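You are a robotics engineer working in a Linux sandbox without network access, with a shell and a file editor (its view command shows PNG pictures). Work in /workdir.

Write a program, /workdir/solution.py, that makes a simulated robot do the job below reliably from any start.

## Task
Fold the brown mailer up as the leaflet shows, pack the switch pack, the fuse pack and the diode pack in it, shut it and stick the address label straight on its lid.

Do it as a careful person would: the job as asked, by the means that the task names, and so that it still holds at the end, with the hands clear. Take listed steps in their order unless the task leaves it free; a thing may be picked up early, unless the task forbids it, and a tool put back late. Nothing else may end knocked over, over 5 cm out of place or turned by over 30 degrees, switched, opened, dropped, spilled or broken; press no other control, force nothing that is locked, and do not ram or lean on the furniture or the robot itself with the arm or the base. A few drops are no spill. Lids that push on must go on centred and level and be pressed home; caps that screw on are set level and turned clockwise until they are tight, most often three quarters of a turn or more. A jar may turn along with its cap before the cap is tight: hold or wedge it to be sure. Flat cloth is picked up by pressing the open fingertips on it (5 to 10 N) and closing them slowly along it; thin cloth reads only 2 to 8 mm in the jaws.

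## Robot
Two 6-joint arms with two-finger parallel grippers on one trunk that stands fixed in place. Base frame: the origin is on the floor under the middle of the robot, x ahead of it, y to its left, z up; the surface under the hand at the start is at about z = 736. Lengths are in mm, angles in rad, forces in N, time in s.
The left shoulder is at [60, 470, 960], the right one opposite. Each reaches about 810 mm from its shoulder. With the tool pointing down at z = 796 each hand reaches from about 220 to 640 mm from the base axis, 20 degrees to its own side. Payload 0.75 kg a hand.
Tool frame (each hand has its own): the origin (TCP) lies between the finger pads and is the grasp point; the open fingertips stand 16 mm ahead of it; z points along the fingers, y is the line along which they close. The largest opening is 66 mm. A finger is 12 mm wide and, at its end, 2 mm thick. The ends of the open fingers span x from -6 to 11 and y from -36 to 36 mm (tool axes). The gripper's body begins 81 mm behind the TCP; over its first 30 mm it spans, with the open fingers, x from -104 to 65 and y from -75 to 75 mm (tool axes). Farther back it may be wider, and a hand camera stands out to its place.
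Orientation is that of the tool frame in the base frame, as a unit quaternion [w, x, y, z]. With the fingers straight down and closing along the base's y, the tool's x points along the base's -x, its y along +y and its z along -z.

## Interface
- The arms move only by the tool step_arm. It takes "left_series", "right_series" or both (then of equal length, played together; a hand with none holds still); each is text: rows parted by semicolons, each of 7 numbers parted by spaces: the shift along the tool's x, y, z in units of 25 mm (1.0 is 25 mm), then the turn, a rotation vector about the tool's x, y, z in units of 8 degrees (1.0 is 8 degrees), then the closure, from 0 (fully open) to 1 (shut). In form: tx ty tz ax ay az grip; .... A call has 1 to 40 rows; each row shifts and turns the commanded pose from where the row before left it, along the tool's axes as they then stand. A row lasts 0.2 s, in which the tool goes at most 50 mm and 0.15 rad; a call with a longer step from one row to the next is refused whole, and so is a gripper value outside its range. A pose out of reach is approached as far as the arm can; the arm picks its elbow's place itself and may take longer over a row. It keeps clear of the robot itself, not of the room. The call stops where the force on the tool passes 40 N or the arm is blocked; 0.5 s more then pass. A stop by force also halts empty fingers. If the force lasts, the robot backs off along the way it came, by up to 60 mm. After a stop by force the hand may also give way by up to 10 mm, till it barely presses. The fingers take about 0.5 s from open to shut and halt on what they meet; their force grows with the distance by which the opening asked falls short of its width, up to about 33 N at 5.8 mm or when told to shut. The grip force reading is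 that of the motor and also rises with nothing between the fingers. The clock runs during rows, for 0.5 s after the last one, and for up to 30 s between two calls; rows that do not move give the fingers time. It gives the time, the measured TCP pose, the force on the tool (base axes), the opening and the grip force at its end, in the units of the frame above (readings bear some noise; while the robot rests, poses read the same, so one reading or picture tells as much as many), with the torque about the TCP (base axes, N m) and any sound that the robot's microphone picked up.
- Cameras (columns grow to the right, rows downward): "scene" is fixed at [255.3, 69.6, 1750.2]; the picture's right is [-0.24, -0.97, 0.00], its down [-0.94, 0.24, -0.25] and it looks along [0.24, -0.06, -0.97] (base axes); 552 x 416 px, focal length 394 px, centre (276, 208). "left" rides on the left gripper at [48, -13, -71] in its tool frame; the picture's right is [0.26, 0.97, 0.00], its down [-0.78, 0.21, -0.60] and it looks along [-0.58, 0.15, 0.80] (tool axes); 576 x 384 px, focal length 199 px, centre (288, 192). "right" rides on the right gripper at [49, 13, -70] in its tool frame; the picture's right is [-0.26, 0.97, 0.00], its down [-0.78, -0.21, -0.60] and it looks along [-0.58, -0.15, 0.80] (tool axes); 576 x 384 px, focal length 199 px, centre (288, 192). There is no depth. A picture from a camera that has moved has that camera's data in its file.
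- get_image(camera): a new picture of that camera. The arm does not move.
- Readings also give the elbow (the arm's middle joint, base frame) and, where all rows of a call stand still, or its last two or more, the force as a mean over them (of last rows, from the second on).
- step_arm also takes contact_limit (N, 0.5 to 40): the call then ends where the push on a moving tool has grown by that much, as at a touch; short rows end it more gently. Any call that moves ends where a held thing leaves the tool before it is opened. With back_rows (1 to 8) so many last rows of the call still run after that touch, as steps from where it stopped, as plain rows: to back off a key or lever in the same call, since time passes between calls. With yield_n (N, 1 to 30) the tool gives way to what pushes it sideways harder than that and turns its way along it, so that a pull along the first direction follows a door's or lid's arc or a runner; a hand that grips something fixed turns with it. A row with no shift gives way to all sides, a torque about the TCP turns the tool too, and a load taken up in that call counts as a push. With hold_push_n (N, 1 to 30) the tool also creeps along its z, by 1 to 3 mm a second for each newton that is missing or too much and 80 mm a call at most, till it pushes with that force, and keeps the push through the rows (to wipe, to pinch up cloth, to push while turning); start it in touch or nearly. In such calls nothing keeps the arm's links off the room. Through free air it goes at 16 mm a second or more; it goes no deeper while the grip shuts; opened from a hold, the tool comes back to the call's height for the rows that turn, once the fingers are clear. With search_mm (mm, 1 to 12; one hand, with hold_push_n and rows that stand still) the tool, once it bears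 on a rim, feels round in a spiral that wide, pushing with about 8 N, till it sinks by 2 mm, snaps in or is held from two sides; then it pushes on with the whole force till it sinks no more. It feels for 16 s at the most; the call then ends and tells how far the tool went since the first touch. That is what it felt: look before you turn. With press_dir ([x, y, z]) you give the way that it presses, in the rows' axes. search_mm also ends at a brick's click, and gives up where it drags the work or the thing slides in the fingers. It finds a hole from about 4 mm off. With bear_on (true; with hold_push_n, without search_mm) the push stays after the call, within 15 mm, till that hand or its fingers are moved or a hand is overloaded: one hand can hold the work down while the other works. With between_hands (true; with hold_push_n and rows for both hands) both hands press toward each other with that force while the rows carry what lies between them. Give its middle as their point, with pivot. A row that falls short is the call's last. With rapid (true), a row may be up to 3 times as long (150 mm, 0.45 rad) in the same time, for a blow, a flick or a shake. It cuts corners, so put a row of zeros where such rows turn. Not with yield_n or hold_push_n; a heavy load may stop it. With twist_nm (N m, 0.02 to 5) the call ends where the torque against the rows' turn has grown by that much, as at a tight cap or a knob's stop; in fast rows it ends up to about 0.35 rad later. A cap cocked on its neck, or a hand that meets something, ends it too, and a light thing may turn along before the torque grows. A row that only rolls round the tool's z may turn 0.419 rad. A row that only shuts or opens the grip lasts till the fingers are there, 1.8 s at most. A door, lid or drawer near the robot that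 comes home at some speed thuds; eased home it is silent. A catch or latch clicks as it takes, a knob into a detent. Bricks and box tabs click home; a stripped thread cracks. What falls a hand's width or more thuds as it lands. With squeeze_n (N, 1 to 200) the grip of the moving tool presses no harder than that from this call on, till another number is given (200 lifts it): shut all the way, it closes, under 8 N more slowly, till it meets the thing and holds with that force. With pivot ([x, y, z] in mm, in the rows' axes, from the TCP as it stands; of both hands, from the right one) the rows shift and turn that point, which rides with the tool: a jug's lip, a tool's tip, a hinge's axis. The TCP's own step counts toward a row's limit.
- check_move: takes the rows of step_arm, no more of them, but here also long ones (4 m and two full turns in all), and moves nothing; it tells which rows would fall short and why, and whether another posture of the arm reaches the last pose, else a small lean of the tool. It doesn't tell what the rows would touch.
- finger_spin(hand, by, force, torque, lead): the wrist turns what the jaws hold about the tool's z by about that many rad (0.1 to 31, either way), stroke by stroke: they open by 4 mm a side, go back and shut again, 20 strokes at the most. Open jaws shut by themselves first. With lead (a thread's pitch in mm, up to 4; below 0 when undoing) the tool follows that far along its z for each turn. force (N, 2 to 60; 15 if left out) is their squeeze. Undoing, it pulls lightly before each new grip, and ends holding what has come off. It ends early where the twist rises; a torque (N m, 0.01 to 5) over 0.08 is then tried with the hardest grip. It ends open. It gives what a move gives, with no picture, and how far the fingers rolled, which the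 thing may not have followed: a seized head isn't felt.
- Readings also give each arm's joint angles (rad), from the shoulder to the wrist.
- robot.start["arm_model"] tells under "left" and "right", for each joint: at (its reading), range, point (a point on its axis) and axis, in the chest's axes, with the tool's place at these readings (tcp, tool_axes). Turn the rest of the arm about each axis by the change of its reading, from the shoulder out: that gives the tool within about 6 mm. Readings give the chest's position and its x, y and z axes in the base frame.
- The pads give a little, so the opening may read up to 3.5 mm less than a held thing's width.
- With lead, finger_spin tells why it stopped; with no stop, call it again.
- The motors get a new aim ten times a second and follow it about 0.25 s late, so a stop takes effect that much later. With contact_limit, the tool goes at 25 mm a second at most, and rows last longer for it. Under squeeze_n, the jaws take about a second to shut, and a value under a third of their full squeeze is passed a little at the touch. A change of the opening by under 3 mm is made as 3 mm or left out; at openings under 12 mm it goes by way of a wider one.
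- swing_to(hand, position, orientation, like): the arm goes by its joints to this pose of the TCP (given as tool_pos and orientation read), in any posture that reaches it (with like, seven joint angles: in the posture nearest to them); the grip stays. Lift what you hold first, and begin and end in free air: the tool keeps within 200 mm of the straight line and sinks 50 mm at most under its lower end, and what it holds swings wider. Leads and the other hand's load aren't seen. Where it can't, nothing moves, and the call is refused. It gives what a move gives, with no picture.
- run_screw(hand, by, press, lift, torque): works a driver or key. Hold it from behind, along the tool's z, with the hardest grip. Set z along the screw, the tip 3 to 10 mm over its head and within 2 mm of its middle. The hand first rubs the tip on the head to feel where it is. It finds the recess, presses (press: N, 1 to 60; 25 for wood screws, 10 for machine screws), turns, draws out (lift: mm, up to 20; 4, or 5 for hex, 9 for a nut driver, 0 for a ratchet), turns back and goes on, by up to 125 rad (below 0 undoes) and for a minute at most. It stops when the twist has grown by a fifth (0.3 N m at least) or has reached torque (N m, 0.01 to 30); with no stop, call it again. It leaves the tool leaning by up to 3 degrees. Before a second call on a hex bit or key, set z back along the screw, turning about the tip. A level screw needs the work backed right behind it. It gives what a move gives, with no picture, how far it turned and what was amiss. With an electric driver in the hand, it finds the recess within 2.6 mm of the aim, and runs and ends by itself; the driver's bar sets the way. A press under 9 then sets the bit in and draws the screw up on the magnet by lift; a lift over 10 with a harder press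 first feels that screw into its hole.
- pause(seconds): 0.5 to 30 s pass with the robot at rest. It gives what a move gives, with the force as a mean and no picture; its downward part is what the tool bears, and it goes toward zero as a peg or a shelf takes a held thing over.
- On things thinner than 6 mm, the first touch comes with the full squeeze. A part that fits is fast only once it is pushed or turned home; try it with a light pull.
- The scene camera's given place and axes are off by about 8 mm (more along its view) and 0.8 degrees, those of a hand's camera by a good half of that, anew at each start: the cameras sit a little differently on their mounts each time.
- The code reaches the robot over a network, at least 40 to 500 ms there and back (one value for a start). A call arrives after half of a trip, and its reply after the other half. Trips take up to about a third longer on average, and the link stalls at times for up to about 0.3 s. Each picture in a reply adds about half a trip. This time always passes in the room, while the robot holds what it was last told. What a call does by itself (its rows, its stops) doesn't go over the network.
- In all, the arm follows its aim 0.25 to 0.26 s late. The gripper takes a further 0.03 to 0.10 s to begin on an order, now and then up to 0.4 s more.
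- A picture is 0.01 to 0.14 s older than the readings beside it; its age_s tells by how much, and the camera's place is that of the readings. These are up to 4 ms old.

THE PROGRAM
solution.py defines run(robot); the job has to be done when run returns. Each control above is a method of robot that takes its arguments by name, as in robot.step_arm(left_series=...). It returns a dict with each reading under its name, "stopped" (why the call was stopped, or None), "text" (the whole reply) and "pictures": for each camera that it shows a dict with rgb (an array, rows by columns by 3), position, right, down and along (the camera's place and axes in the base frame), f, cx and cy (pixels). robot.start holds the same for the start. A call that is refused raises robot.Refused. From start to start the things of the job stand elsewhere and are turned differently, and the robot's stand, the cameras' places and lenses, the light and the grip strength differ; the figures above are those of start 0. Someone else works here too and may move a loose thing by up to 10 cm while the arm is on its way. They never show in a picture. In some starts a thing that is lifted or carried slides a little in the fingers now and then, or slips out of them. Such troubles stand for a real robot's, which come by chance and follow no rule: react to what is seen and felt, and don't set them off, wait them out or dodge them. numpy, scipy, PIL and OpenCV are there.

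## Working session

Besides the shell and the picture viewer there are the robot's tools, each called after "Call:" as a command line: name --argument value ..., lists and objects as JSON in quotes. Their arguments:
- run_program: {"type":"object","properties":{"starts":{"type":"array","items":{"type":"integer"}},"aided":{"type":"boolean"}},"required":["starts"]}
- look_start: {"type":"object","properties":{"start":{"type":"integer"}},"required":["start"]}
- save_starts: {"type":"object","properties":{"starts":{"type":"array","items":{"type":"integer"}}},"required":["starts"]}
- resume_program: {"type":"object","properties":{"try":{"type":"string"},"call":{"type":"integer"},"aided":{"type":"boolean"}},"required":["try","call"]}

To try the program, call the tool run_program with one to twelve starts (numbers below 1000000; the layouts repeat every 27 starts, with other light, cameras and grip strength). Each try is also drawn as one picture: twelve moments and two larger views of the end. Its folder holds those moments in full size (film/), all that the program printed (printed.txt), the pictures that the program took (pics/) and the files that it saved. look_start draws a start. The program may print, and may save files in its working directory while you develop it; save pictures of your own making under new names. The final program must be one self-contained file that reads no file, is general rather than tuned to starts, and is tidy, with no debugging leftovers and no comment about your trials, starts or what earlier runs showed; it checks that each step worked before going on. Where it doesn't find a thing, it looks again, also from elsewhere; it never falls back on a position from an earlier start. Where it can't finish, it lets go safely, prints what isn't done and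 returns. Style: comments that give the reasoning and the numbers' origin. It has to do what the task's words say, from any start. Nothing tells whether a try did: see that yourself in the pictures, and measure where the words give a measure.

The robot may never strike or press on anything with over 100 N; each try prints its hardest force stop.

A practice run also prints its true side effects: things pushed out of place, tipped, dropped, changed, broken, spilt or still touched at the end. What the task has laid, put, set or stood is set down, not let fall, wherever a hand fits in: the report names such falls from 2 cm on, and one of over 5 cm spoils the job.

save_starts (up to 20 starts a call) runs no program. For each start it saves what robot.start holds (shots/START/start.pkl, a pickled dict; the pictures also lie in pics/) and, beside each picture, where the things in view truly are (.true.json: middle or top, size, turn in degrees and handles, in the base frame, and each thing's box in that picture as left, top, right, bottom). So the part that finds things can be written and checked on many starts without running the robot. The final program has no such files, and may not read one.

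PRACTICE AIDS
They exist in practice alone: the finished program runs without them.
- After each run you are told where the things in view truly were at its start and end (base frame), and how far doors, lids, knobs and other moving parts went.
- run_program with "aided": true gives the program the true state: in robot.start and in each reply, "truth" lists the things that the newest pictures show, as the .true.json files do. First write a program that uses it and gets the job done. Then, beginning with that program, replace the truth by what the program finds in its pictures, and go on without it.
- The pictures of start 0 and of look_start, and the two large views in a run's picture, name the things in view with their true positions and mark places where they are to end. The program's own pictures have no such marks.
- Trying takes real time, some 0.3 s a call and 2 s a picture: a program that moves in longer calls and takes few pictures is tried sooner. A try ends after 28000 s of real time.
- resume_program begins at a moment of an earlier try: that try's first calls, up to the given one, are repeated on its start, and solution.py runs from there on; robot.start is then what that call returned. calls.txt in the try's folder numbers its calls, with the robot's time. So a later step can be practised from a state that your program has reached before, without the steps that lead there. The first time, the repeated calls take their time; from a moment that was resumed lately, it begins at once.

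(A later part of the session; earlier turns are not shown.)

```bash
cd /workdir; cat src/70_folding.py src/50_room.py
```

```text
# ---------------------------------------------------------------------------
# The folds
# ---------------------------------------------------------------------------

def on_card(xs, ys):
    return [(sign * x, y, CARD) for sign in BOTH for x in xs for y in ys]


def out_of_line(across, limit):
    """A push that is far to one side of the hold spins the blank or twists it up."""
    return lambda a, b: np.where(abs((a - b) @ across) < 1.4 * limit, ((a - b) @ across / limit) ** 4, np.inf)


def tip_up(shape):
    """With the back wall held down, all that lies before it is one long lever.
    Once that crease is broken, the blank is a seesaw."""
    if shape.angles['back wall'] > shape.angles['bottom'] + 15:
        return Task([rocking(shape, 'lid', spots_on('lid', (40, 80), (-30, 0, 30), CARD), {'bottom': shape.angles['back wall']}, 0)])
    first, last = ({'bottom': angle, 'back wall': angle, 'front wall': 8} for angle in (32, 92))
    return Task([raising(shape, 'front wall', (-50, -25, 25, 50), first, 1.8, 9, [last]),
                 pressing(shape, on_card((10, 35, 60), (70, 78)), [last], -18 * Z - 4 * Y)], out_of_line(X, 45))


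# A crease springs back by nearly half, so a wall is folded until its ears meet the sides, and held there.
WALL_CREASE = 138


def fold_front_wall(shape):
    """Take the front wall while the blank is tipped up, set the bottom down and bend the wall against the table."""
    goals = {'bottom': 0, 'front wall': max(shape.slope('front wall'), 55)}, {'front wall': WALL_CREASE}, {'front wall': 88}
    return Task([pinching(shape, 'front wall', spots_on('front wall', 42, (-55, -28, 28, 55), MID), goals, 12, carried_by('back wall'))])


def lay_down(shape):
    return Task([rocking(shape, 'bottom', on_card((60, 110, 140), (0, -30)), {'bottom': 0}, 0)])


def fold_back_wall(shape):
    """The finger starts high on the lid and slides toward its hinge, so as not to break that one."""
    ways = all_ways(spots_on('lid', (85, 110, 135), (-58, -25, 25, 58)), np.arange(30, 151, 15), (15, 22, 30, 42),
                    UPPER_ROLLS, follows=(20, 36, 52, 68))
    ways = ways._replace(cost=(ways.spot[:, 1] - ways.spot[:, 1].min()) / 25)
    stroke = sweeping(shape, 'lid', ways, 'back wall', WALL_CREASE + 5, 20, 85, ['front wall'], slide_to=35, force=3)
    holder = pressing(shape, on_card([140], (-25, 0, 25)), [{'back wall': a} for a in (120, 145)], 3 * Y - 20 * Z)
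    return Task([stroke, holder], out_of_line(X, 90))


def holding_front(shape, side, places=(-28, -45, -62), slope=91, toward=0.0):
    """A pinch on the front wall, at one of these distances from its middle toward the side that is worked on."""
    spots = [(SIDES[side] * x, -94, MID) for x in places]
    return pinching(shape, 'front wall', spots, push=toward * SIDES[side] * X - 12 * Z, upright={'front wall': slope})


EAR_CREASE = 146


def fold_back_ear(shape, side):
    """The wing stands over this ear, so the hand comes from the side and soon ducks in front of the wing.
    It pushes low down, where it hardly bends the wall."""
    name, sx = f'{side} back ear', SIDES[side]
    ways = all_ways([(118 * sx, 69, 0)], 90 - sx * np.array([60, 70, 80, 90]), (35, 40, 45, 50, 56), ALL_ROUND, follows=(15, 25, 35, 45))
    return Task([sweeping(shape, name, ways, name, EAR_CREASE, 10, 82, [name], haste=2.7, variants=[{'back wall': 92}]),
                 holding_front(shape, side)])


def fold_front_ear(shape, side):
    """This ear is open from above, so the flank of the fingers can push its top edge round."""
    name = f'{side} front ear'
    ways = all_ways([(114 * SIDES[side], -104.5, 0)], ALL_ROUND[::2], (66, 78), ALL_ROUND[::2])
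    return Task([sweeping(shape.bent({'front wall': 91}), name, ways, name, EAR_CREASE, 6, 84, [name, f'{side} back ear'], heel=16),
                 holding_front(shape, side)])


def side_panels(side):
    return [f'{side} {part}' for part in ('outer wall', 'wall top', 'inner wall')]


def side_angles(side, *angles):
    return dict(zip(side_panels(side), angles))


def crease_top(shape, side):
    """Of the two creases at a side's top, the outer one has to be the softer, or the tab stays above its slot.
    It is broken while the front ear still sticks out and keeps the outer wall flat."""
    _, top, inner = side_panels(side)
    return Task([scooping(shape, inner, SIDES[side] * np.array([20, 30]), top, 122, 50),
                 holding_front(shape, side, (20, 35, -20), 85, 2)], lift=TIPPING)


def holding_back(shape, side):
    """A pinch on the far wing, which keeps the back wall upright."""
    wing = f'{opposite(side)} wing'
    return pinching(shape, wing, spots_on(wing, 30, SIDES[side] * np.array([4, 14]), MID), push=-5 * Z,
                    upright={'back wall': 87, 'lid': shape.angles['lid'] + 2})


ROLL = (((0, 134, 0), 37, 8, 48), ((22, 117, 0), 36, 13, 40), ((45, 96, 0), 35, 15, 42), ((70, 76, 0), 38, 15, 46),
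        ((90, 74, 0), 44, 15, 50), ((90, 82, 0), 62, 17, 50), ((90, 92, 14), 78, 22, 50), ((90, 92, 38), 90, 31, 45),
        ((90, 92, 58), 90, 43, 34), ((90, 85, 80), 90, 48, 23), ((90, 90, 90), 88, 48, 10))


def roll_side(shape, side):
    """The ears fit under a side's top only while the walls are upright, and the back wall sinks under the lid's weight.
    So the first side is only set up at first, and rolled in when the other hand is free to hold that wall."""
    flat, first = shape.angles[f'{side} outer wall'] < 22, not shape.locked(opposite(side))
    stages = ROLL[1:] if not flat else ROLL[:5] + ROLL[3:1:-1] if first else ROLL
    holder = holding_back(shape, side) if first and not flat else holding_front(shape, side, (-20, -35, -50), 86, 2)
    return Task([rolling(holder.keys[2].shape, side_panels(side), range(-28, 29, 4), stages), holder], lift=TIPPING * flat)


def press_side(shape, side):
    """Ears on walls that lean outward prop a side's top up, so that its tabs stay short of home."""
    return Task([bearing_down(shape, f'{side} inner wall', 22)])


def fold_wing(shape, side):
    """A wing goes into the box only if it stands square, and for that it has to be doubled right over."""
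    name = f'{side} wing'
    ways = astride(name, spots_on(name, 40, [SIDES[side] * -6]), SIDES[side] * np.arange(0, 51, 10), [40], finger=1)
    # Until the finger pushes along the lid, that gives way, and the box tips a little; 20 degrees stand for both.
    goals = {name: shape.angles[name] + 14, 'lid': 20}, {name: 100, 'lid': 14}, {name: 160, 'lid': shape.angles['lid']}
    return Task([doubling(shape, name, ways, goals, 3.0), holding_front(shape, side, (20, -28, -55), 89)])


def crease_tuck(shape):
    """The tuck flap is only started, so that it keeps its spring and holds the lid shut."""
    return Task([pinching(shape, 'tuck', spots_on('tuck', 36, (-30, 0, 30), MID), ({'tuck': 100}, {'tuck': 55}), 2)])


def shut_lid(shape):
    """Bent square, the tuck flap would come down on the front wall; it clears that from 107 degrees on."""
    lid, tuck = shape.angles['lid'], shape.angles['tuck']
    stages = [(lid, angle) for angle in np.linspace(tuck, 120, 5)] + [(angle, 120) for angle in np.linspace(lid, 64, 6)[1:]]
    # The other hand holds the box down by a side's top.  It comes from outside, so as not to catch the lid.
    tops = [(sx * 81, y, 66.5) for sx in BOTH for y in (-30, -10, 10)]
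    holder = pressing(shape, tops, [{'lid': a} for a in (30, 60, 80, 90)], -14 * Z)
    return Task([shutting(shape, stages), holder.keeping(holder.ways.axes[:, 0, 2] * holder.ways.spot[:, 0] < -35)])


def press_lid(shape):
    return Task([rocking(shape, 'lid', spots_on('lid', 85, (-30, 0, 30)), {'lid': 91, 'tuck': 89}, 20)])
# ---------------------------------------------------------------------------
# The other things on the table
# ---------------------------------------------------------------------------

PACKS = {'switch pack': (56.0, 40.0), 'fuse pack': (52.0, 32.0), 'diode pack': (58.0, 36.0)}
PACK_HEIGHT = 16.0
LABEL = (70.0, 46.0)
LABEL_HEIGHT = 75.5
# The label lies on its feeder's front edge; the feeder's middle is this far along the label's y.
FEEDER, FEEDER_BEHIND = (120.0, 120.0), 60.0

# How things look from above: rectangles round one middle, with colours divided by the table's.
WHITE = (1.6, 1.4, 1.25)
LOOKS = {name: [(size, colour), (np.multiply(size, (0.89, 0.74)), WHITE)] for (name, size), colour
         in zip(PACKS.items(), ((0.35, 0.6, 1.05), (1.5, 0.35, 0.27), (0.5, 0.9, 0.48)))}
LOOKS['label'] = [(LABEL, WHITE)]
ON_TABLE, ON_FEEDER, ON_CARD = (1.0, 1.0, 1.0), (0.5, 0.47, 0.45), (0.9, 0.62, 0.42)


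def hues(rgb, brightness):
    """Two colour ratios and the brightness, with the given weight; all are 0 on the table."""
    red, green, blue = np.moveaxis(rgb, 2, 0)
    grey = rgb.mean(2)
    return np.dstack([(red - blue) / (grey + 0.1), (2 * green - red - blue) / (grey + 0.1), brightness * (grey - 1)])


def spot(view, name, ground, near, spread, yaws, cell):
    """Find a pack or the label by its looks on a ground of this colour; near is at the height of its top.
    Gives the correlation and the pose of its top."""
    width, brightness = (100, 3.0) if name == 'label' else (80, 0.4)

    def draw(yaw, ticks):
        local = apply(turn(Z, -yaw), np.stack(np.meshgrid(ticks, ticks, [0.0]), -1)[:, :, 0])
        rgb = np.full(local.shape, ground)
        for size, colour in LOOKS[name]:
            inside = (np.divide(size, 2) - abs(local[..., :2])).min(-1)
            rgb += (colour - rgb) * np.clip(inside / cell + 0.5, 0, 1)[..., None]
        return hues(cv2.GaussianBlur(rgb, (0, 0), 0.8), brightness)

    return best_match(view, hues(view.rgb, brightness), draw, width, np.asarray(near), spread, yaws, cell,
                      cv2.TM_CCOEFF_NORMED)


def spot_loose(view, name, table_z):
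    """The same anywhere on the table.  The label's feeder faces the robot."""
    if name in PACKS:
        return spot(view, name, ON_TABLE, (480, 0, table_z + PACK_HEIGHT), 390, range(0, 180, 10), 3)
    return spot(view, name, ON_FEEDER, (560, 100, table_z + LABEL_HEIGHT), 280, range(-175, 0, 5), 3)


def spot_closely(view, name, ground, guess, spread=25.0, turns=24):
    """The same for a thing whose pose is roughly known; it need not lie level."""
    score, view = 0.0, copy.copy(view)
    for spread, yaws, cell in ((spread, range(-turns, turns + 1, 4), 2.0), (3.0, np.arange(-4, 4.1, 0.5), 0.7)):
        eye, view.pose = view.pose, inverse(guess) @ view.pose
        score, found = spot(view, name, ground, np.zeros(3), spread, yaws, cell)
        guess, view.pose = guess @ found, eye
    return score, guess


def disc(radius):
    return cv2.getStructuringElement(cv2.MORPH_ELLIPSE, (2 * int(radius) + 1,) * 2)


def morph(mask, operation, radius):
    return cv2.morphologyEx(mask.astype(np.uint8), operation, disc(radius)) > 0


def rectangle_corners(size, z=0.0):
    return np.array([(-1, -1, 1), (1, -1, 1), (1, 1, 1), (-1, 1, 1)]) * [size[0] / 2, size[1] / 2, z]


class Room:
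    """What hands and mailer have to keep clear of, as plan views with a height each.

    A thing's picture, cast on the table from the scene camera, covers its true
    footprint, so the plans err on the safe side."""

    CELL = 4.0
    XS, YS = np.arange(-200, 1200, CELL), np.arange(-1100, 1100, CELL)
    # The robot's mounting plate ends at this x and z; a turret stands under each shoulder.
    PLATE_X, PLATE_Z, TURRET = 187.0, 833.0, 85.0

    def __init__(self, view, mailer, found):
        self.table_z, label = mailer.pose[2, 3], found['label']
        self.places = np.stack(np.meshgrid(self.XS, self.YS, [self.table_z], indexing='ij'), -1)[:, :, 0]
        pixels = view.project(self.places)
        bare = (cv2.GaussianBlur(abs(view.warmth), (0, 0), 1) < 0.085) & view.table & (view.grey > 0.5)
        plate = self.places[..., 0] < self.PLATE_X
        bare = self.large(morph((view.sample(bare, pixels) > 0.5) & ~plate, cv2.MORPH_OPEN, 2))
        hull = cv2.convexHull(self.places[bare][:, :2].astype(np.float32))
        hull = cv2.approxPolyDP(hull, 6, True)[:, 0]
        sides = np.roll(hull, -1, 0) - hull
        self.inward = -unit(sides[sides[:, 0].argmin()])  # along the table's left edge
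        rightward = self.inward[::-1] * [1, -1]
        self.off_table = self.distances(self.polygon(hull))
        self.from_edge = self.distances(~self.polygon(hull))
        # The table goes on behind the leaflets and to the right of the picture.
        top = self.polygon(np.concatenate([hull + a * self.inward + b * rightward
                                           for a in (0, 500) for b in (0, 500)]))
        known = [mailer.corners(name) for name in NAMES]
        known += [apply(found[name], rectangle_corners(size)) for name, size in PACKS.items()]
        feeder = np.concatenate([apply(label, rectangle_corners(FEEDER, z) + FEEDER_BEHIND * Y)
                                 for z in (0, -LABEL_HEIGHT)])
        known += [feeder, apply(label, rectangle_corners(LABEL))]
        known = np.any([self.polygon(view.ground(view.project(c), self.table_z)) for c in known], 0)
        things = morph(top & ~plate & ~morph(bare, cv2.MORPH_DILATE, 1) & ~morph(known, cv2.MORPH_DILATE, 3),
                       cv2.MORPH_OPEN, 3)
        depth = self.places[..., :2] @ self.inward - (hull @ self.inward).min()
        turrets = np.any([norm((self.places - s) * LEVEL) < self.TURRET for s in SHOULDER.values()], 0)
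        # Small things are as low as the wooden block, large ones as the torch; the leaflets stand at the back.
        self.layers = {'things': (self.distances(things), self.table_z + 40),
                       'large things': (self.distances(self.large(things)), self.table_z + 82),
                       'leaflets': (self.distances(self.large(things & (depth > 400))), self.table_z + 270),
                       'feeder': (self.distances(self.polygon(feeder)), label[2, 3]),
                       'label': (self.distances(self.polygon(apply(label, rectangle_corners(LABEL)))), label[2, 3]),
                       'plate': (self.distances(plate), self.PLATE_Z),
                       'turrets': (self.distances(turrets), 1000.0)}
        self.put_packs(found)

    def put_packs(self, poses):
        plan = np.zeros(self.places.shape[:2], bool)
        for name in PACKS.keys() & poses.keys():
            plan |= self.polygon(apply(poses[name], rectangle_corners(PACKS[name])))
        self.layers['packs'] = (self.distances(plan), self.table_z + PACK_HEIGHT)

    def polygon(self, points):
        """The plan of the points' convex hull."""
        cells = np.rint((points[:, :2] - [self.XS[0], self.YS[0]]) / self.CELL).astype(np.int32)
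        plan = np.zeros(self.places.shape[:2], np.uint8)
        return cv2.fillConvexPoly(plan, cv2.convexHull(cells[:, ::-1].copy()), 1) > 0

    def large(self, plan):
        """The plan's connected patches of more than 80 cm2."""
        labels, _ = ndimage.label(plan)
        return plan & (np.bincount(labels.ravel())[labels] * self.CELL ** 2 > 8000)

    def distances(self, plan):
        cells = cv2.distanceTransform((~plan).astype(np.uint8), cv2.DIST_L2, cv2.DIST_MASK_PRECISE)
        return np.minimum(cells, 1000) * np.float32(self.CELL)

    def cells(self, points):
        return tuple(np.clip((points[..., k] - ticks[0]) / self.CELL + 0.5, 0, len(ticks) - 1).astype(np.int32)
                     for k, ticks in enumerate((self.XS, self.YS)))

    def clearance(self, balls, layers=None):
        """The least gap between a set of balls and the things in the room."""
        cells, nearest = self.cells(balls), np.inf
        for distances, top in (self.layers[name] for name in layers or self.layers):
            nearest = np.minimum(nearest, distances[cells] ** 2 + np.maximum(balls[..., 2] - top, 0) ** 2)
        return (np.sqrt(nearest) - balls[..., 3]).min(-1)

    def crowding(self, mailer, stations):
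        """How badly the mailer, in its present shape, lies at these stations: from 0 (well) to 1 (not at all)."""
        rim = apply(mailer.at(np.eye(4)).frames[EDGE_PANEL], EDGE_POINT)[::3]
        rim = moved_balls(stations, np.c_[rim, np.zeros(len(rim))])
        raised = rim[:, rim[0, :, 2] > self.table_z + 25]
        corners = moved_balls(stations, np.c_[PANELS['bottom'].outline, np.zeros((4, 2))])
        tight = [(35 - self.clearance(rim, ('things', 'large things', 'feeder'))) / 30,
                 np.minimum((20 - self.clearance(rim, ('packs',))) / 20, 1),  # a pack may at worst be nudged
                 self.off_table[self.cells(corners)].max(1) / 45,
                 self.off_table[self.cells(rim)].max(1) / 400]
        if raised.size:
            tight.append((30 - self.clearance(raised, ('plate', 'label', 'leaflets'))) / 25)
        return np.max(tight, 0)
```

```bash
cd /workdir; cat src/10_geometry.py | grep -A1 '^def' | grep -v '^--' | cut -c1-150; sed -n '/^class Rig/,$p' src/35_arms.py; grep -n "fit_mailer\|\.look(\|inspect(" src/*.py dev/mock.py
```

```text
def norm(v):
    return np.linalg.norm(v, axis=-1)
def unit(v):
    v = np.asarray(v, float)
def dot(a, b):
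    return (np.asarray(a) * b).sum(-1)
def sind(angle):
    return np.sin(np.radians(angle))
def cosd(angle):
    return np.cos(np.radians(angle))
def wrap(angle, period=360.0):
    return (angle + period / 2) % period - period / 2
def pose_of(axes=np.eye(3), origin=np.zeros(3)):
    axes, origin = np.asarray(axes, float), np.asarray(origin, float)
def shift(offset):
    return pose_of(origin=offset)
def rotate(pose, vector):
    return np.einsum('...ij,...j->...i', pose[..., :3, :3], np.asarray(vector, float))
def apply(pose, point):
    return rotate(pose, point) + pose[..., :3, 3]
def inverse(pose):
    back = pose_of(np.swapaxes(pose[..., :3, :3], -1, -2))
def turn(axis, angle, through=np.zeros(3)):
    """Rotation about a line."""
def nudge(twist):
    """The small motion given by a rotation vector (rad) and a shift."""
def twist_of(pose):
    return np.concatenate([Rotation.from_matrix(pose[..., :3, :3]).as_rotvec(), pose[..., :3, 3]], -1)
def lying(x, y, z, yaw):
    """The pose of a thing that lies level."""
def heading(vector):
    return np.degrees(np.arctan2(vector[..., 1], vector[..., 0]))
def yaw_of(pose):
    return heading(pose[..., :3, 0])
def between(a, b, share, point=np.zeros(3)):
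    """Poses from a to b in which the given point of the body goes straight."""
def placed(orientation, point, target):
    """The pose with this orientation that has the body's point at the target."""
class Rig:
    """The robot's two arms and three cameras."""

    def __init__(self, robot):
        self.robot = robot
        self.left, self.right = self.arms = [Arm(name, robot.start) for name in SHOULDER]
        self.scene_pose = camera_pose(robot.start['pictures']['scene'])
        self.table_colours = {}
        self.table_z = 736.0  # from the robot's description; calibration replaces it
        self.clicks, self.squeeze = 0, FULL_SQUEEZE
        self.resynchronise()

    def other(self, arm):
        return self.right if arm is self.left else self.left

    def take(self, reply):
        for arm in self.arms:
            arm.reply = reply
        self.clicks += 'click' in reply.get('heard', '')

    def move(self, *paths):
        """Play the paths of one or both arms together."""
        paths = [path for path in paths if path.rows]
        if not paths:
            return
        for path in paths:
            joints, gaps, _ = map(np.array, zip(*path.rows))
            tools = path.arm.tool(joints)
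            if (apply(tools, TIP)[:, 2] - abs(tools[:, 2, 1]) * gaps / 2).min() < self.table_z - 6:
                raise Setback('a move would have led into the table')
        # The last row is given twice, so that the arm is at rest when it is read.
        count, rows = max(len(path.rows) for path in paths) + 1, {path.arm: path.rows for path in paths}
        self.play([[(arm.command(rows[arm][:k + 1][-1]) if arm in rows else arm.sent, arm.gap) for arm in self.arms]
                   for k in range(count)])
        for arm in self.arms:
            # The pads give, so the opening may read 3.5 mm less than the load's width.
            if arm.load and arm.reading('gripper_width') < arm.load.width - 5:
                name, arm.load = arm.load.name, None
                raise Setback(f'the {name} is not in the hand')

    def play(self, commands):
        """Send commands, each a pose and an opening for either arm, as rows that are short enough."""
        while commands:
            series, sources = ([], []), []
            while commands and len(sources) < CALL_ROWS:
                sources.append(commands)
                steps = np.array([twist_of(inverse(arm.sent) @ pose) for arm, (pose, _) in zip(self.arms, commands[0])])
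                parts = int(max(norm(steps[:, :3]).max() / ROW_TURN, norm(steps[:, 3:]).max() / ROW_SHIFT)) + 1
                for arm, step, (_, gap), rows in zip(self.arms, steps / parts, commands[0], series):
                    numbers = (*step[3:] / 25, *np.degrees(step[:3]) / 8, np.clip(1 - gap / OPEN, 0, 1))
                    rows.append(' '.join(f'{number:.6f}' for number in numbers))
                    arm.sent = arm.sent @ nudge(step)
                commands = commands[1:] if parts == 1 else commands
            reply = self.robot.step_arm(left_series=';'.join(series[0]), right_series=';'.join(series[1]),
                                        squeeze_n=self.squeeze)
            self.take(reply)
            if reply['stopped'] or 'out of reach' in reply['text']:
                self.resynchronise()
                # Card that brushes both fingers counts as a thing held and lost; the move can go on from there.
                brushed = re.search(r'row (\d+).*held thing left', reply['stopped'] or '')
                if not brushed:
                    for arm in self.arms:
                        arm.restart()
                    raise Setback(f"a move was cut short ({str(reply['stopped'] or 'out of reach')[:60]})")
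                commands = sources[:int(brushed[1])][-1]

    def resynchronise(self):
        """Rows are relative, so the commanded pose has to be known.  A swing to where the tool is sets it."""
        for arm in self.arms:
            arm.sent = arm.reported()
            try:
                self.take(self.robot.swing_to(
                    hand=arm.name, position=arm.sent[:3, 3].tolist(), like=arm.reading('joint angles').tolist(),
                    orientation=np.roll(Rotation.from_matrix(arm.sent[:3, :3]).as_quat(), 1).tolist()))
            except self.robot.Refused:
                pass

    def pause(self, seconds):
        self.take(self.robot.pause(seconds=seconds))

    def settle(self, *arms, within=0.8):
        """In free air: correct what friction has left of the last move."""
        for _ in range(6):
            paths = []
            for arm in arms:
                goal, now = arm.q, arm.joints()
                if norm(apply(arm.tool(now), TIP) - apply(arm.tool(goal), TIP)) > within:
                    # Joints within a count of their encoders are left alone.  About half of an error is chance.
                    off = (goal - now) * (abs(goal - now) > [0.0012, 0.0012, 0.0015, 0.004, 0.003, 0.01])
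                    arm.q, arm.trim = goal - off, np.clip(arm.trim + off / 2, -0.02, 0.02)
                    paths.append(Path(arm).through([goal]))
            if not paths:
                return
            self.move(*paths)

    def view(self, arm=None):
        """A new picture from an arm's camera, or from the scene camera."""
        name = arm.name if arm else 'scene'
        picture = self.robot.get_image(camera=name)['pictures'][name]
        if name not in self.table_colours:
            self.table_colours[name] = table_colour(picture)
        return View(picture, arm.tool() @ arm.mount if arm else self.scene_pose, self.table_colours[name])
src/40_vision.py:172:def fit_mailer(views, mailer, reaches=(8, 5, 3, 2)):
src/60_bench.py:175:        self.mailer, _ = fit_mailer(views[:1], self.mailer, (5, 3, 2))
src/60_bench.py:176:        self.mailer, fitting = fit_mailer(views, self.mailer)
src/60_bench.py:182:    def inspect(self, names):
src/60_bench.py:189:        self.look(*self.rig.arms)
src/65_handling.py:29:        self.look(*firsts)
src/65_handling.py:91:            self.look(*[part.arm for part in parts])
src/65_handling.py:128:            self.look(*holds)
src/65_handling.py:150:        self.look()
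src/65_handling.py:159:            self.look(worker.arm)
src/90_job.py:68:        self.inspect(list(step.outcome))
```

```bash
cd /workdir; cat dev/ed.py; cat src/00_head.py; grep -n "\.sample(" src/*.py | cut -c1-170; python3 - <<'E'
exec(open('dev/ed.py').read())
sub('70','''def side_panels(side):
    return [f'{side} {part}' for part in ('outer wall', 'wall top', 'inner wall')]


''','')
sub('20','''
def opposite(side):
    return 'left' if side == 'right' else 'right'
''','''

def opposite(side):
    return 'left' if side == 'right' else 'right'


def side_panels(side):
    return [f'{side} {part}' for part in ('outer wall', 'wall top', 'inner wall')]


def held_by(side):
    """The hinges that stand square once this side is home."""
    return [*side_panels(side), *(f'{side} {end} ear' for end in ENDS), 'back wall', 'front wall']
''')
sub('20','''panel_at = panel_chart()
''','''panel_at = panel_chart()
# The hinge that an edge lies on (-1: none).  It bears the name of the later of its two panels.
EDGE_HINGE = np.array([max(own, beyond) if beyond >= 0 else -1
                       for own, beyond in zip(EDGE_PANEL, panel_at(EDGE_POINT + 0.8 * EDGE_NORMAL))])
''')
sub('40','''    def sample(self, image, pixels, outside=0.0):
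        return ndimage.map_coordinates(np.asarray(image, np.float32), [pixels[..., 1], pixels[..., 0]],
                                       order=1, cval=outside)
''','''    @cached_property
    def features(self):
        """By pixel: whether it is card, whether it is table, and the three terms of the structure
        tensor.  That is taken of the logarithm, so that an edge counts as much in shadow as in light."""
        right, down = (cv2.Sobel(np.log(self.rgb + 0.15), -1, *order, scale=1 / 8) for order in ((1, 0), (0, 1)))
        tensor = np.dstack([(a * b).mean(2) for a, b in ((right, right), (right, down), (down, down))])
        return np.float32(np.dstack([self.card, self.table, cv2.GaussianBlur(tensor, (0, 0), 0.9)]))


def sample(image, pixels):
    """The image's values at these pixels; beyond its border they are 0."""
    shape = pixels.shape[:-1] + image.shape[2:]
    if not pixels.size:
        return np.zeros(shape)
    grid = np.float32(np.clip(pixels, -9, 9999)).reshape(-1, *pixels.shape[-2:])
    return cv2.remap(np.asarray(image, np.float32), grid, None, cv2.INTER_LINEAR).reshape(shape)
''')
sub('40','view.sample(image, line)','sample(image, line)')
sub('50','view.sample(bare','sample(bare')
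sub('40','''    pixels = view.project(near + np.stack(np.meshgrid(ticks, ticks, [0.0]), -1)[:, :, 0])
    plan = cv2.remap(evidence.astype(np.float32), np.clip(pixels, -9, 9999).astype(np.float32), None,
                     cv2.INTER_LINEAR)
''','''    plan = sample(evidence, view.project(near + np.stack(np.meshgrid(ticks, ticks, [0.0]), -1)[:, :, 0]))
''')
sub('00','from functools import partial','from functools import cached_property, partial')
s=open('src/40_vision.py').read(); s=s[:s.index('\n\ndef fit_mailer')]; open('src/40_vision.py','w').write(s)
E
cat > src/45_shape.py <<'E'
def fit_mailer(views, mailer, hinges=(), reaches=(8, 5, 3, 2)):
    """Refine where the mailer lies, and the angles of these hinges, from its outline in the views.
    Each camera may give a little, by what calibration leaves."""
    own = 3 + len(hinges)
    sigma = np.r_[0.1, 20, 20, np.full(len(hinges), 0.02), np.tile(np.repeat([0.003, 0.8], 3), len(views))]
    drift = np.zeros(len(sigma))
    for reach in reaches:
        rows, offsets = [], []
        for k, view in enumerate(views):
            edges, offset = outline_offsets(view, mailer, reach)
            row = np.zeros((len(offset), len(sigma)))
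            row[:, :3] = edge_wrenches(edges, mailer.pose)[:, 2:5]
            for column, name in enumerate(hinges, 3):
                lever = edge_wrenches(edges, mailer.frame[name] @ shift(PANELS[name].hinge))[:, :3] @ hinge_axis(name)
                row[:, column] = lever * np.isin(NAMES, carried_by(name))[edges.panel]
            row[:, own + 6 * k:own + 6 * k + 6] = -edge_wrenches(edges, view.pose)
            rows.append(row)
            offsets.append(offset)
        step, _ = robust_step(np.concatenate(rows), np.concatenate(offsets), reach / 5, np.diag(sigma ** -2), drift)
        drift += step
        mailer = mailer.at(mailer.pose @ nudge(np.r_[0, 0, step[:3], 0]))
        mailer = mailer.bent({name: mailer.angles[name] + by for name, by in zip(hinges, np.degrees(step[3:]))})
        for view, twist in zip(views, step[own:].reshape(-1, 6)):
            view.pose = view.pose @ nudge(twist)
    return mailer


def likeness(views, mailer):
    """How well the views bear this shape out, as a log-likelihood ratio.  A cut edge or a fold
    in sight speaks for it if the picture has an edge along it, also between card and card,
    and against it if not.  Where there is neither card nor table, something hides the mailer."""
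    sharp = np.array([*mailer.angles.values(), 90])[EDGE_HINGE] > 30
    frames = mailer.frames[EDGE_PANEL[sharp]]
    points, out = apply(frames, EDGE_POINT[sharp]), rotate(frames, EDGE_NORMAL[sharp])
    onward, total = points + np.cross(frames[:, :3, 2], out), 0.0
    for view in views:
        pixels = view.project(points)
        shown = (mailer.cast(view.eye, points - out)[1] > -3) & (abs(pixels - view.centre) < view.centre - 3).all(1)
        pixels = pixels[shown]
        u, v = unit(view.project(onward[shown]) - pixels).T
        here, *beside = sample(view.features, pixels + np.multiply.outer([0, 4, -4], np.c_[v, -u]))
        (card, table), (rr, rd, dd) = sum(beside).T[:2], here.T[2:]
        along = np.maximum(rr * u * u + 2 * rd * u * v + dd * v * v, 1e-8)
        across = np.maximum(rr + dd - along, 1e-8)
        # A slope of 3 % a pixel is as common on true edges within the card as off them; on its outline, 5 %.
        strength = np.where(card > 1.5, np.clip(across / 0.03 ** 2, 0.03, 5), np.clip(across / 0.05 ** 2, 0.03, 1.5))
        evidence = 0.9 * np.log(strength) + 0.4 * np.log(np.clip(across / along / 4, 0.12, 6))
        evidence = np.where(card > 0.5, evidence, np.minimum(evidence, 0) * (table > 0.5))
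        # Edges that coincide in the picture count once.
        _, cell, crowd = np.unique(pixels // 4 @ [1, 1000], return_inverse=True, return_counts=True)
        total += (evidence / crowd[cell]).sum()
    return total


# The ways in which the shape is varied: one hinge turns, alone or with the next one turning so that its panel keeps its slope.
BENDS = [{name: 1} for name in NAMES if not name.endswith('inner wall')]
BENDS += [{'bottom': 1, 'back wall': 1}, {'back wall': 1, 'lid': -1}, {'lid': 1, 'tuck': -1}]
BENDS += [{f'{side} outer wall': 1, f'{side} wall top': -1} for side in SIDES]
BENDS.sort(key=lambda bend: NAMES.index(next(iter(bend))))
# The likeness that it takes to believe that a hinge has moved far although no hand was meant to move it.
SURPRISE = 40.0


def varied(mailer, bend, by):
    """The mailer bent by this angle, or None if it could not rest so."""
    angles = {name: angle + by * bend.get(name, 0) for name, angle in mailer.angles.items()}
    # A side's top is too narrow to be seen by itself.  Of its two creases the outer one gives first.
    for _, top, inner in map(side_panels, SIDES):
        both = angles[top] + angles[inner]
        angles[top], angles[inner] = min(both, 90), max(both - 90, 0)
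    if all(-8 < angle < 125 for angle in angles.values()) and -1 < angles['bottom'] < min(angles['back wall'] + 3, 70):
        return mailer.bent(angles)
    return None


def read_hinges(views, mailer, hinges, worked):
    """Try each of these hinges over its whole range.  Those not worked on are expected where they are."""
    for bend in BENDS:
        if set(bend) <= set(hinges):
            name = next(iter(bend))
            changes = np.r_[0, np.arange(12, 190, 4)] - sum(mailer.angles[n] for n in {name, name.replace('wall top', 'inner wall')})
            trials = [(0, mailer)] + [(by, trial) for by in changes if (trial := varied(mailer, bend, by))]
            price = 0.1 if name in worked else 1.0
            mailer = max(trials, key=lambda t: likeness(views, t[1]) - price * min(SURPRISE, t[0] ** 2 / 4))[1]
    return mailer


def read_mailer(views, guesses, worked, fixed):
    """Where the mailer is and what shape it has, starting from each guess.  Also gives its likeness."""
    cameras = [view.pose for view in views]
    free = [name for name in NAMES if name not in fixed]

    def fitted(mailer):
        for view, camera in zip(views, cameras):
            view.pose = camera
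        bent = [name for name in free if mailer.angles[name] > 8 and not name.endswith('inner wall')]
        return fit_mailer(views, mailer, bent)

    def located(mailer):
        _, found = search(views[0], mailer, 130, yaw_of(mailer.pose) + np.arange(-30, 31, 3))
        off = inverse(mailer.pose) @ found.pose
        return fit_mailer(views[:1], found if norm(off[:3, 3]) > 8 or abs(yaw_of(off)) > 4 else mailer, (), (5, 3, 2))

    results = []
    for guess in guesses:
        mailer = fitted(read_hinges(views, fitted(located(guess)), set(worked) & set(free), worked))
        results.append((likeness(views, mailer), mailer))
    mailer = fitted(max(results, key=lambda result: result[0])[1])
    mailer = fitted(read_hinges(views, mailer, free, worked))
    return mailer, likeness(views, mailer)
E
cat > dev/v3.py <<'E'
"""replay the looks of runs through read_mailer"""
from looks import *
import time
STEPS={s.name.replace('the ',''):s for s in [*tray_steps(set()),*lid_steps()]}
def err(M,T):
    d={SHORT[n]:(M.slope(n)-M.angles[PANELS[PANELS[n].parent].parent]-T.slope(n)+T.angles[PANELS[PANELS[n].parent].parent]-M.angles['bottom']+T.angles['bottom'] if 'inner' in n else M.angles[n]-T.angles[n]) for n in NAMES if 'top' not in n}
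    return d
def replay(run,first=0,last=9999,quiet=6):
    A=None; out=[]; lat=set(); prev=''
    for o in looks(run):
        T=Mailer(*o['true'])
        if not first<=o['n']<=last: A={k:v*(abs(v)>7) for k,v in T.angles.items()}; continue
        M=Mailer(o['belief'][0],A); G=[M]; worked=()
        if o['inspect'] and o['step'] in STEPS:
            out_=STEPS[o['step']].outcome; worked=list(out_); G=[M.bent({k:M.angles[k]+s*(v-M.angles[k]) for k,v in out_.items()}) for s in (1,0,.5)]
            lat|={s for s in SIDES if T.locked(s) and T.angles[f'{s} wall top']>78}
        fixed={n:90 for s in lat for n in held_by(s)}; fixed.update({'bottom':0} if lat else {}); G=[g.bent(fixed) for g in G]
        V=views(o); t=time.time(); M,s=read_mailer(V,G,worked,fixed); t=time.time()-t; A=M.angles
        d=inverse(T.pose)@M.pose; e=' '.join(f'{k}{v:+.0f}' for k,v in err(M,T).items() if abs(v)>quiet); key=[k for k,v in err(M,T).items() if abs(v)>quiet]
        out.append((o['n'],M.pose,M.angles,[v.pose for v in V],s,t,norm(d[:2,3])))
        if key and key!=prev or norm(d[:2,3])>6 or abs(yaw_of(d))>2.5: print(run[-2:],o['n'],o['step'],'I'*o['inspect'],len(V),f's{s:.0f} d{norm(d[:2,3]):.0f}/{yaw_of(d):.0f}',e,flush=True)
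        prev=key
    pickle.dump(out,open(f'/workdir/runs/{run}/replay.pkl','wb')); a=np.array([x[4:] for x in out]); print(run,len(a),'score',np.percentile(a[:,0],[0,10,50]).round(),'time',a[:,1].sum().round(),'d',np.percentile(a[:,2],[50,90]).round(1))
if __name__=='__main__':
    for r in sys.argv[1].split(','): replay(r if '_' in r else f'101_start{r}',*map(int,sys.argv[2:]))
E
python3 build.py; OMP_NUM_THREADS=1 timeout 550 python3 dev/v3.py 6
```

```text
def sub(f,a,b):
    import glob
    f=glob.glob(f'/workdir/src/{f}*.py')[0] if f[0].isdigit() else '/workdir/'+f
    s=open(f).read(); assert s.count(a)==1,(f,a,s.count(a)); open(f,'w').write(s.replace(a,b))
"""Fold the brown mailer, pack it, shut it and label it.

Lengths are in mm and forces in N.  Joint angles are in rad, all other angles
in degrees.  A pose is a 4 x 4 matrix; most helpers also take stacks of them.
"""
import copy
import itertools
import re
from collections import Counter, namedtuple
from functools import partial

import cv2
import numpy as np
from scipy import ndimage, optimize, sparse
from scipy.sparse.csgraph import dijkstra
from scipy.spatial.transform import Rotation


class Setback(Exception):
    """A step went wrong in such a way that a new look and a new try may help."""


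class GiveUp(Exception):
    """The job cannot be finished."""
src/40_vision.py:99:    value, card, table = (view.sample(image, line) for image in (view.not_card, view.card, view.table))
src/50_room.py:90:        bare = self.large(morph((view.sample(bare, pixels) > 0.5) & ~plate, cv2.MORPH_OPEN, 2))
t6 68 tip blank up  3 s250 d3/-0 Ri+164
t6 344 fold right back ear  2 s264 d1/0 F-10
t6 454 roll right side in  2 s97 d3/-1 B+12
t6 469 fold left back ear  3 s161 d3/-0 tuck+28
t6 499 crease left wall top  2 s50 d4/3 tuck+32 Lo+84
t6 510 crease left wall top I 3 s-373 d84/-0 lid+108 tuck+64 LFe+109 Lo+86 Li-47
t6 514 fold left front ear  3 s-308 d95/0 lid+64 tuck+108 LFe+109 Lo+92 Li-47
t6 521 fold left front ear  2 s-149 d95/0 lid+64 tuck+112 LFe+109 Lo+92 Li-47
t6 532 fold left front ear I 3 s-575 d96/-2 lid+76 tuck+104 LFe-17 Lo+96 Li-51
t6 536 roll left side in  3 s-143 d68/-2 lid+80 tuck+100 LBe+7 LFe-93 Lo+83 Li-51 Lw+125
t6 545 roll left side in  2 s-76 d74/-1 lid+80 tuck+100 LBe+7 LFe-93 Lo+84 Li-51 Lw+125
t6 558 roll left side in I 3 s497 d3/-0 lid+104 tuck+100 Rw+88 Lw+125
t6 581 switch pack  2 s-53 d7/-1 tuck+100 Rw+88 Lw+125
t6 596 fuse pack  2 s-47 d8/-6 tuck+100 Rw+88 Lw+125
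t6 606 fuse pack  2 s36 d13/-1 tuck+100 Rw+88 Lw+125
t6 620 diode pack  2 s-194 d19/11 lid+16 tuck+96 Rw+88 Lw+125
t6 626 diode pack  2 s-41 d30/0 lid+33 tuck+96 Rw+88 Lw+125
t6 636 diode pack  2 s-12 d29/0 lid+20 tuck+20 Rw+88 Lw+125
t6 645 fold right wing  2 s-206 d28/1 lid+84 tuck+16 Rw+88 Lw+125
t6 651 fold right wing  2 s-192 d39/0 lid+105 tuck+20 Rw+88 Lw+125
t6 656 fold right wing  3 s-499 d41/-1 lid+99 tuck+20 Rw+88 Lw+125
t6 659 fold right wing  1 s16 d38/-1 lid+103 tuck+21 Rw+88 Lw+125
t6 663 fold right wing  3 s-364 d35/-2 lid+27 tuck+20 Rw+12 Lw+25
t6 669 fold right wing  2 s-185 d35/-1 lid+23 tuck+16 Rw+12 Lw+25
t6 680 fold right wing I 3 s-197 d39/-1 lid+20 tuck+88 Rw-79 Lw+25
t6 685 fold left wing  3 s-520 d42/-0 lid+44 tuck+88 Rw-63 Lw+25
t6 691 fold left wing  2 s-210 d42/1 lid+12 tuck+124 Rw-63 Lw+26
t6 702 fold left wing I 3 s-171 d40/-0 lid+22 tuck+124 Rw-63 Lw+34
t6 705 crease tuck flap  2 s-48 d47/-1 lid+101 tuck+32 Rw-7 Lw+34
t6 711 crease tuck flap  2 s-92 d62/1 lid+101 tuck+32 Rw-7 Lw+34
t6 714 crease tuck flap  2 s48 d24/1 lid+20 tuck+31 Rw-7 Lw+34
t6 723 crease tuck flap I 3 s64 d31/1 lid+17 tuck-15 Lw+34
t6 727 shut lid  3 s532 d3/0 tuck-11
t6 781 label  2 s88 d2/-5 tuck+28
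101_start6 107 score [-575. -188.  229.] time 134.0 d [ 2.6 40.4]
```

```bash
cd /workdir; cat > dev/v4.py <<'E'
"""v4.py run n...: pictures of looks with the replayed estimate"""
from looks import *
rows=[]
for a in sys.argv[1:]:
    run,ns=a.split(':'); run=run if '_' in run else f'101_start{run}'
    R={r[0]:r for r in pickle.load(open(f'/workdir/runs/{run}/replay.pkl','rb'))}
    for o in looks(run):
        if str(o['n']) in ns.split(','):
            V=views(o); T=fit_mailer(V,Mailer(*o['true'])); lt=[round(likeness([v],T)) for v in V]; r=R[o['n']]; M=Mailer(r[1],r[2]); rows.append(overlay(V,[T,T,M],400))
            for v,p in zip(V,r[3]): v.pose=p
            print(o['n'],'true',lt,'est',[round(likeness([v],M)) for v in V])
show(rows)
E
python3 dev/v4.py 6:68,469,499
```

```text
68 true [69, 110, 27] est [73, 151, 25]
469 true [41, 169, 130] est [40, 15, 106]
499 true [11, -135] est [53, -3]
```

View /workdir/v/s.png

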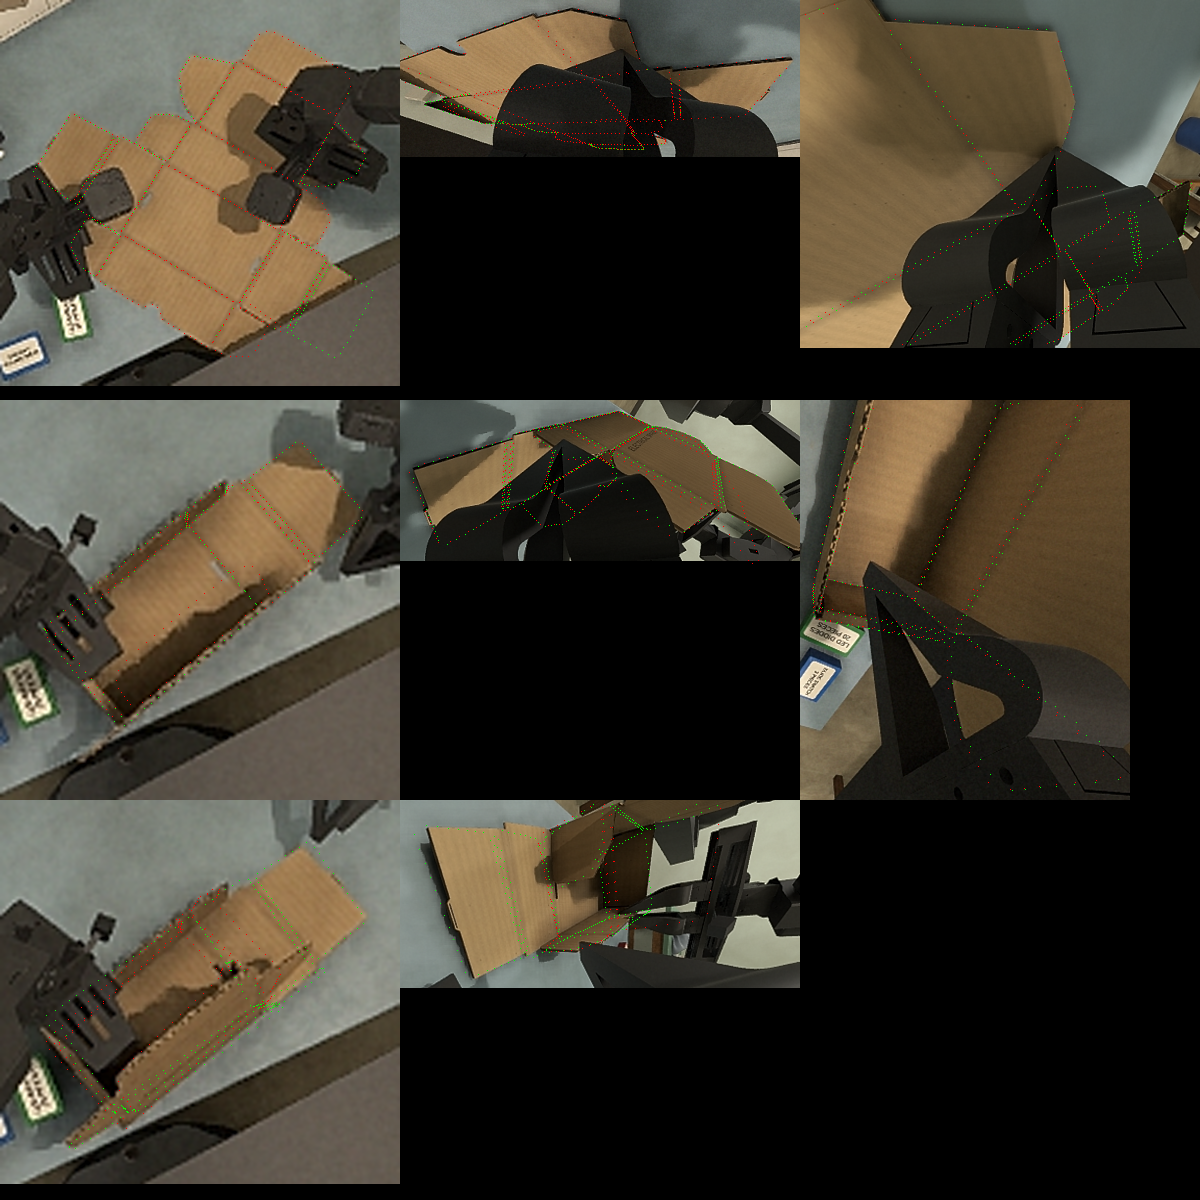

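```bash
cd /workdir; python3 - <<'E'
s=open('src/45_shape.py').read()
s=s[:s.index('def read_hinges')]+'''def read_hinges(views, mailer, loose, others=()):
    """Try the loose hinges over their whole range, and the others near where they are."""
    for bend in BENDS:
        if set(bend) <= {*loose, *others}:
            reach, price = (188, 0.1) if next(iter(bend)) in loose else (20, 1.0)
            trials = [(by, varied(mailer, bend, by) if by else mailer) for by in range(-reach, reach + 1, 4)]
            mailer = max(((likeness(views, trial) - price * min(SURPRISE, by ** 2 / 4), by, trial)
                          for by, trial in trials if trial))[2]
    return mailer


def locate_mailer(views, mailer):
    """Where the mailer lies, given its shape.  The first view is the scene camera's."""
    _, found = search(views[0], mailer, 130, yaw_of(mailer.pose) + np.arange(-30, 31, 3))
    off = inverse(mailer.pose) @ found.pose
    return fit_mailer(views[:1], found if norm(off[:3, 3]) > 8 or abs(yaw_of(off)) > 4 else mailer, (), (5, 3, 2))


def read_mailer(views, guesses, loose, fixed):
    """Where the mailer is and what shape it has, starting from each guess.  Also gives its likeness."""
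    cameras = [view.pose for view in views]
    loose, free = set(loose) - set(fixed), set(NAMES) - set(fixed)

    def bent(mailer):
        return [name for name in NAMES if name in free and not name.endswith('inner wall')
                and mailer.angles[name] + (name == 'lid') * (mailer.angles['back wall'] > 60) * 20 > 8]

    def fitted(mailer):
        for view, camera in zip(views, cameras):
            view.pose = camera
        return fit_mailer(views, mailer, bent(mailer))

    results = []
    for guess in guesses:
        mailer = fitted(read_hinges(views, fitted(locate_mailer(views, guess)), loose))
        results.append((likeness(views, mailer), mailer))
    mailer = fitted(max(results, key=lambda result: result[0])[1])
    mailer = fitted(read_hinges(views, mailer, loose, bent(mailer)))
    return mailer, likeness(views, mailer)
'''
open('src/45_shape.py','w').write(s)
exec(open('dev/ed.py').read())
sub('dev/v3.py',"M,s=read_mailer(V,G,worked,fixed); t","M,s=read_mailer(V,G,worked,fixed) if worked else (G[0],0); t")
sub('dev/v3.py',"        d=inverse(T.pose)@M.pose;","        if not worked: continue\n        d=inverse(T.pose)@M.pose;")
sub('dev/v3.py',"V=views(o);","V=worked and views(o);")
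E
python3 build.py; OMP_NUM_THREADS=1 timeout 550 python3 dev/v3.py 6,2,3,5,9,4,1,7
```

```text
t6 745 shut lid I 3 s709 d2/0 tuck+26
101_start6 16 score [305. 313. 582.] time 19.0 d [2.3 2.9]
101_start2 14 score [277. 413. 599.] time 16.0 d [3.2 3.7]
t3 316 roll right side in I 3 s534 d4/0 B+6
101_start3 12 score [516. 537. 709.] time 14.0 d [2.9 3.3]
t5 288 fold right back ear I 3 s-1053 d43/13 B+8 RBe-74
t5 312 crease right wall top I 3 s333 d4/-0 RBe-74
101_start5 12 score [-1053.   333.   554.] time 13.0 d [3.6 4.5]
t9 175 tip blank up I 3 s262 d2/0 tip+7 F-16 B+6
t9 341 set right side up I 3 s507 d3/-0 Ri+209
t9 404 roll right side in I 3 s695 d3/0 RBe+20
101_start9 16 score [262. 335. 508.] time 20.0 d [2.7 3.3]
101_start4 2 score [411. 430. 503.] time 2.0 d [5.1 5.3]Traceback (most recent call last):
  File "/workdir/dev/v3.py", line 26, in <module>
    for r in sys.argv[1].split(','): replay(r if '_' in r else f'101_start{r}',*map(int,sys.argv[2:]))
                                     ~~~~~~^^^^^^^^^^^^^^^^^^^^^^^^^^^^^^^^^^^^^^^^^^^^^^^^^^^^^^^^^^^
  File "/workdir/dev/v3.py", line 24, in replay
    pickle.dump(out,open(f'/workdir/runs/{run}/replay.pkl','wb')); a=np.array([x[4:] for x in out]); print(run,len(a),'score',np.percentile(a[:,0],[0,10,50]).round(),'time',a[:,1].sum().round(),'d',np.percentile(a[:,2],[50,90]).round(1))
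                                                                                                                                            ~^^^^^
IndexError: too many indices for array: array is 1-dimensional, but 2 were indexed
```

```bash
cd /workdir; sed -i 's/for p in (visible_edges(v,M).pixel\[::2\]-lo+.5)\*k-.5: cv2.circle(im,tuple(map(int,np.rint(p))),0,col)/E=visible_edges(v,M)\n            for p in (E.pixel[::2]-lo+.5)*k-.5: cv2.circle(im,tuple(map(int,np.rint(p))),0,col)/' dev/looks.py; python3 dev/v4.py 5:288 9:175,341; python3 - <<'E'
import sys; sys.path[:0]=['dev']
from looks import *
for r,n in((5,288),(9,175),(9,341)):
    for o in looks(f'101_start{r}'):
        if o['n']==n: print({SHORT[k]:round(v) for k,v in o['true'][1].items() if abs(v)>1}, (inverse(o['true'][0])@o['belief'][0])[:2,3].round(), yaw_of(inverse(o['true'][0])@o['belief'][0]))
E
```

```text
288 true [121, 257, 316] est [-120, -394, -539]
175 true [156, 176, 255] est [139, 101, 21]
341 true [150, 275, 212] est [94, 186, 227]
{'F': 80, 'B': 72, 'RBe': 87, 'RFe': -1, 'LFe': -1} [-5.  1.] 0.40883038827728335
{'F': 16, 'B': 35, 'Ro': 1, 'Lo': 1, 'tip': 35} [ 1. -5.] -0.9430472098427835
{'F': 81, 'B': 74, 'RBe': 86, 'RFe': 86, 'Ro': 38, 'Rt': 2, 'LFe': -1} [-5. -8.] -5.809528325488436
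```

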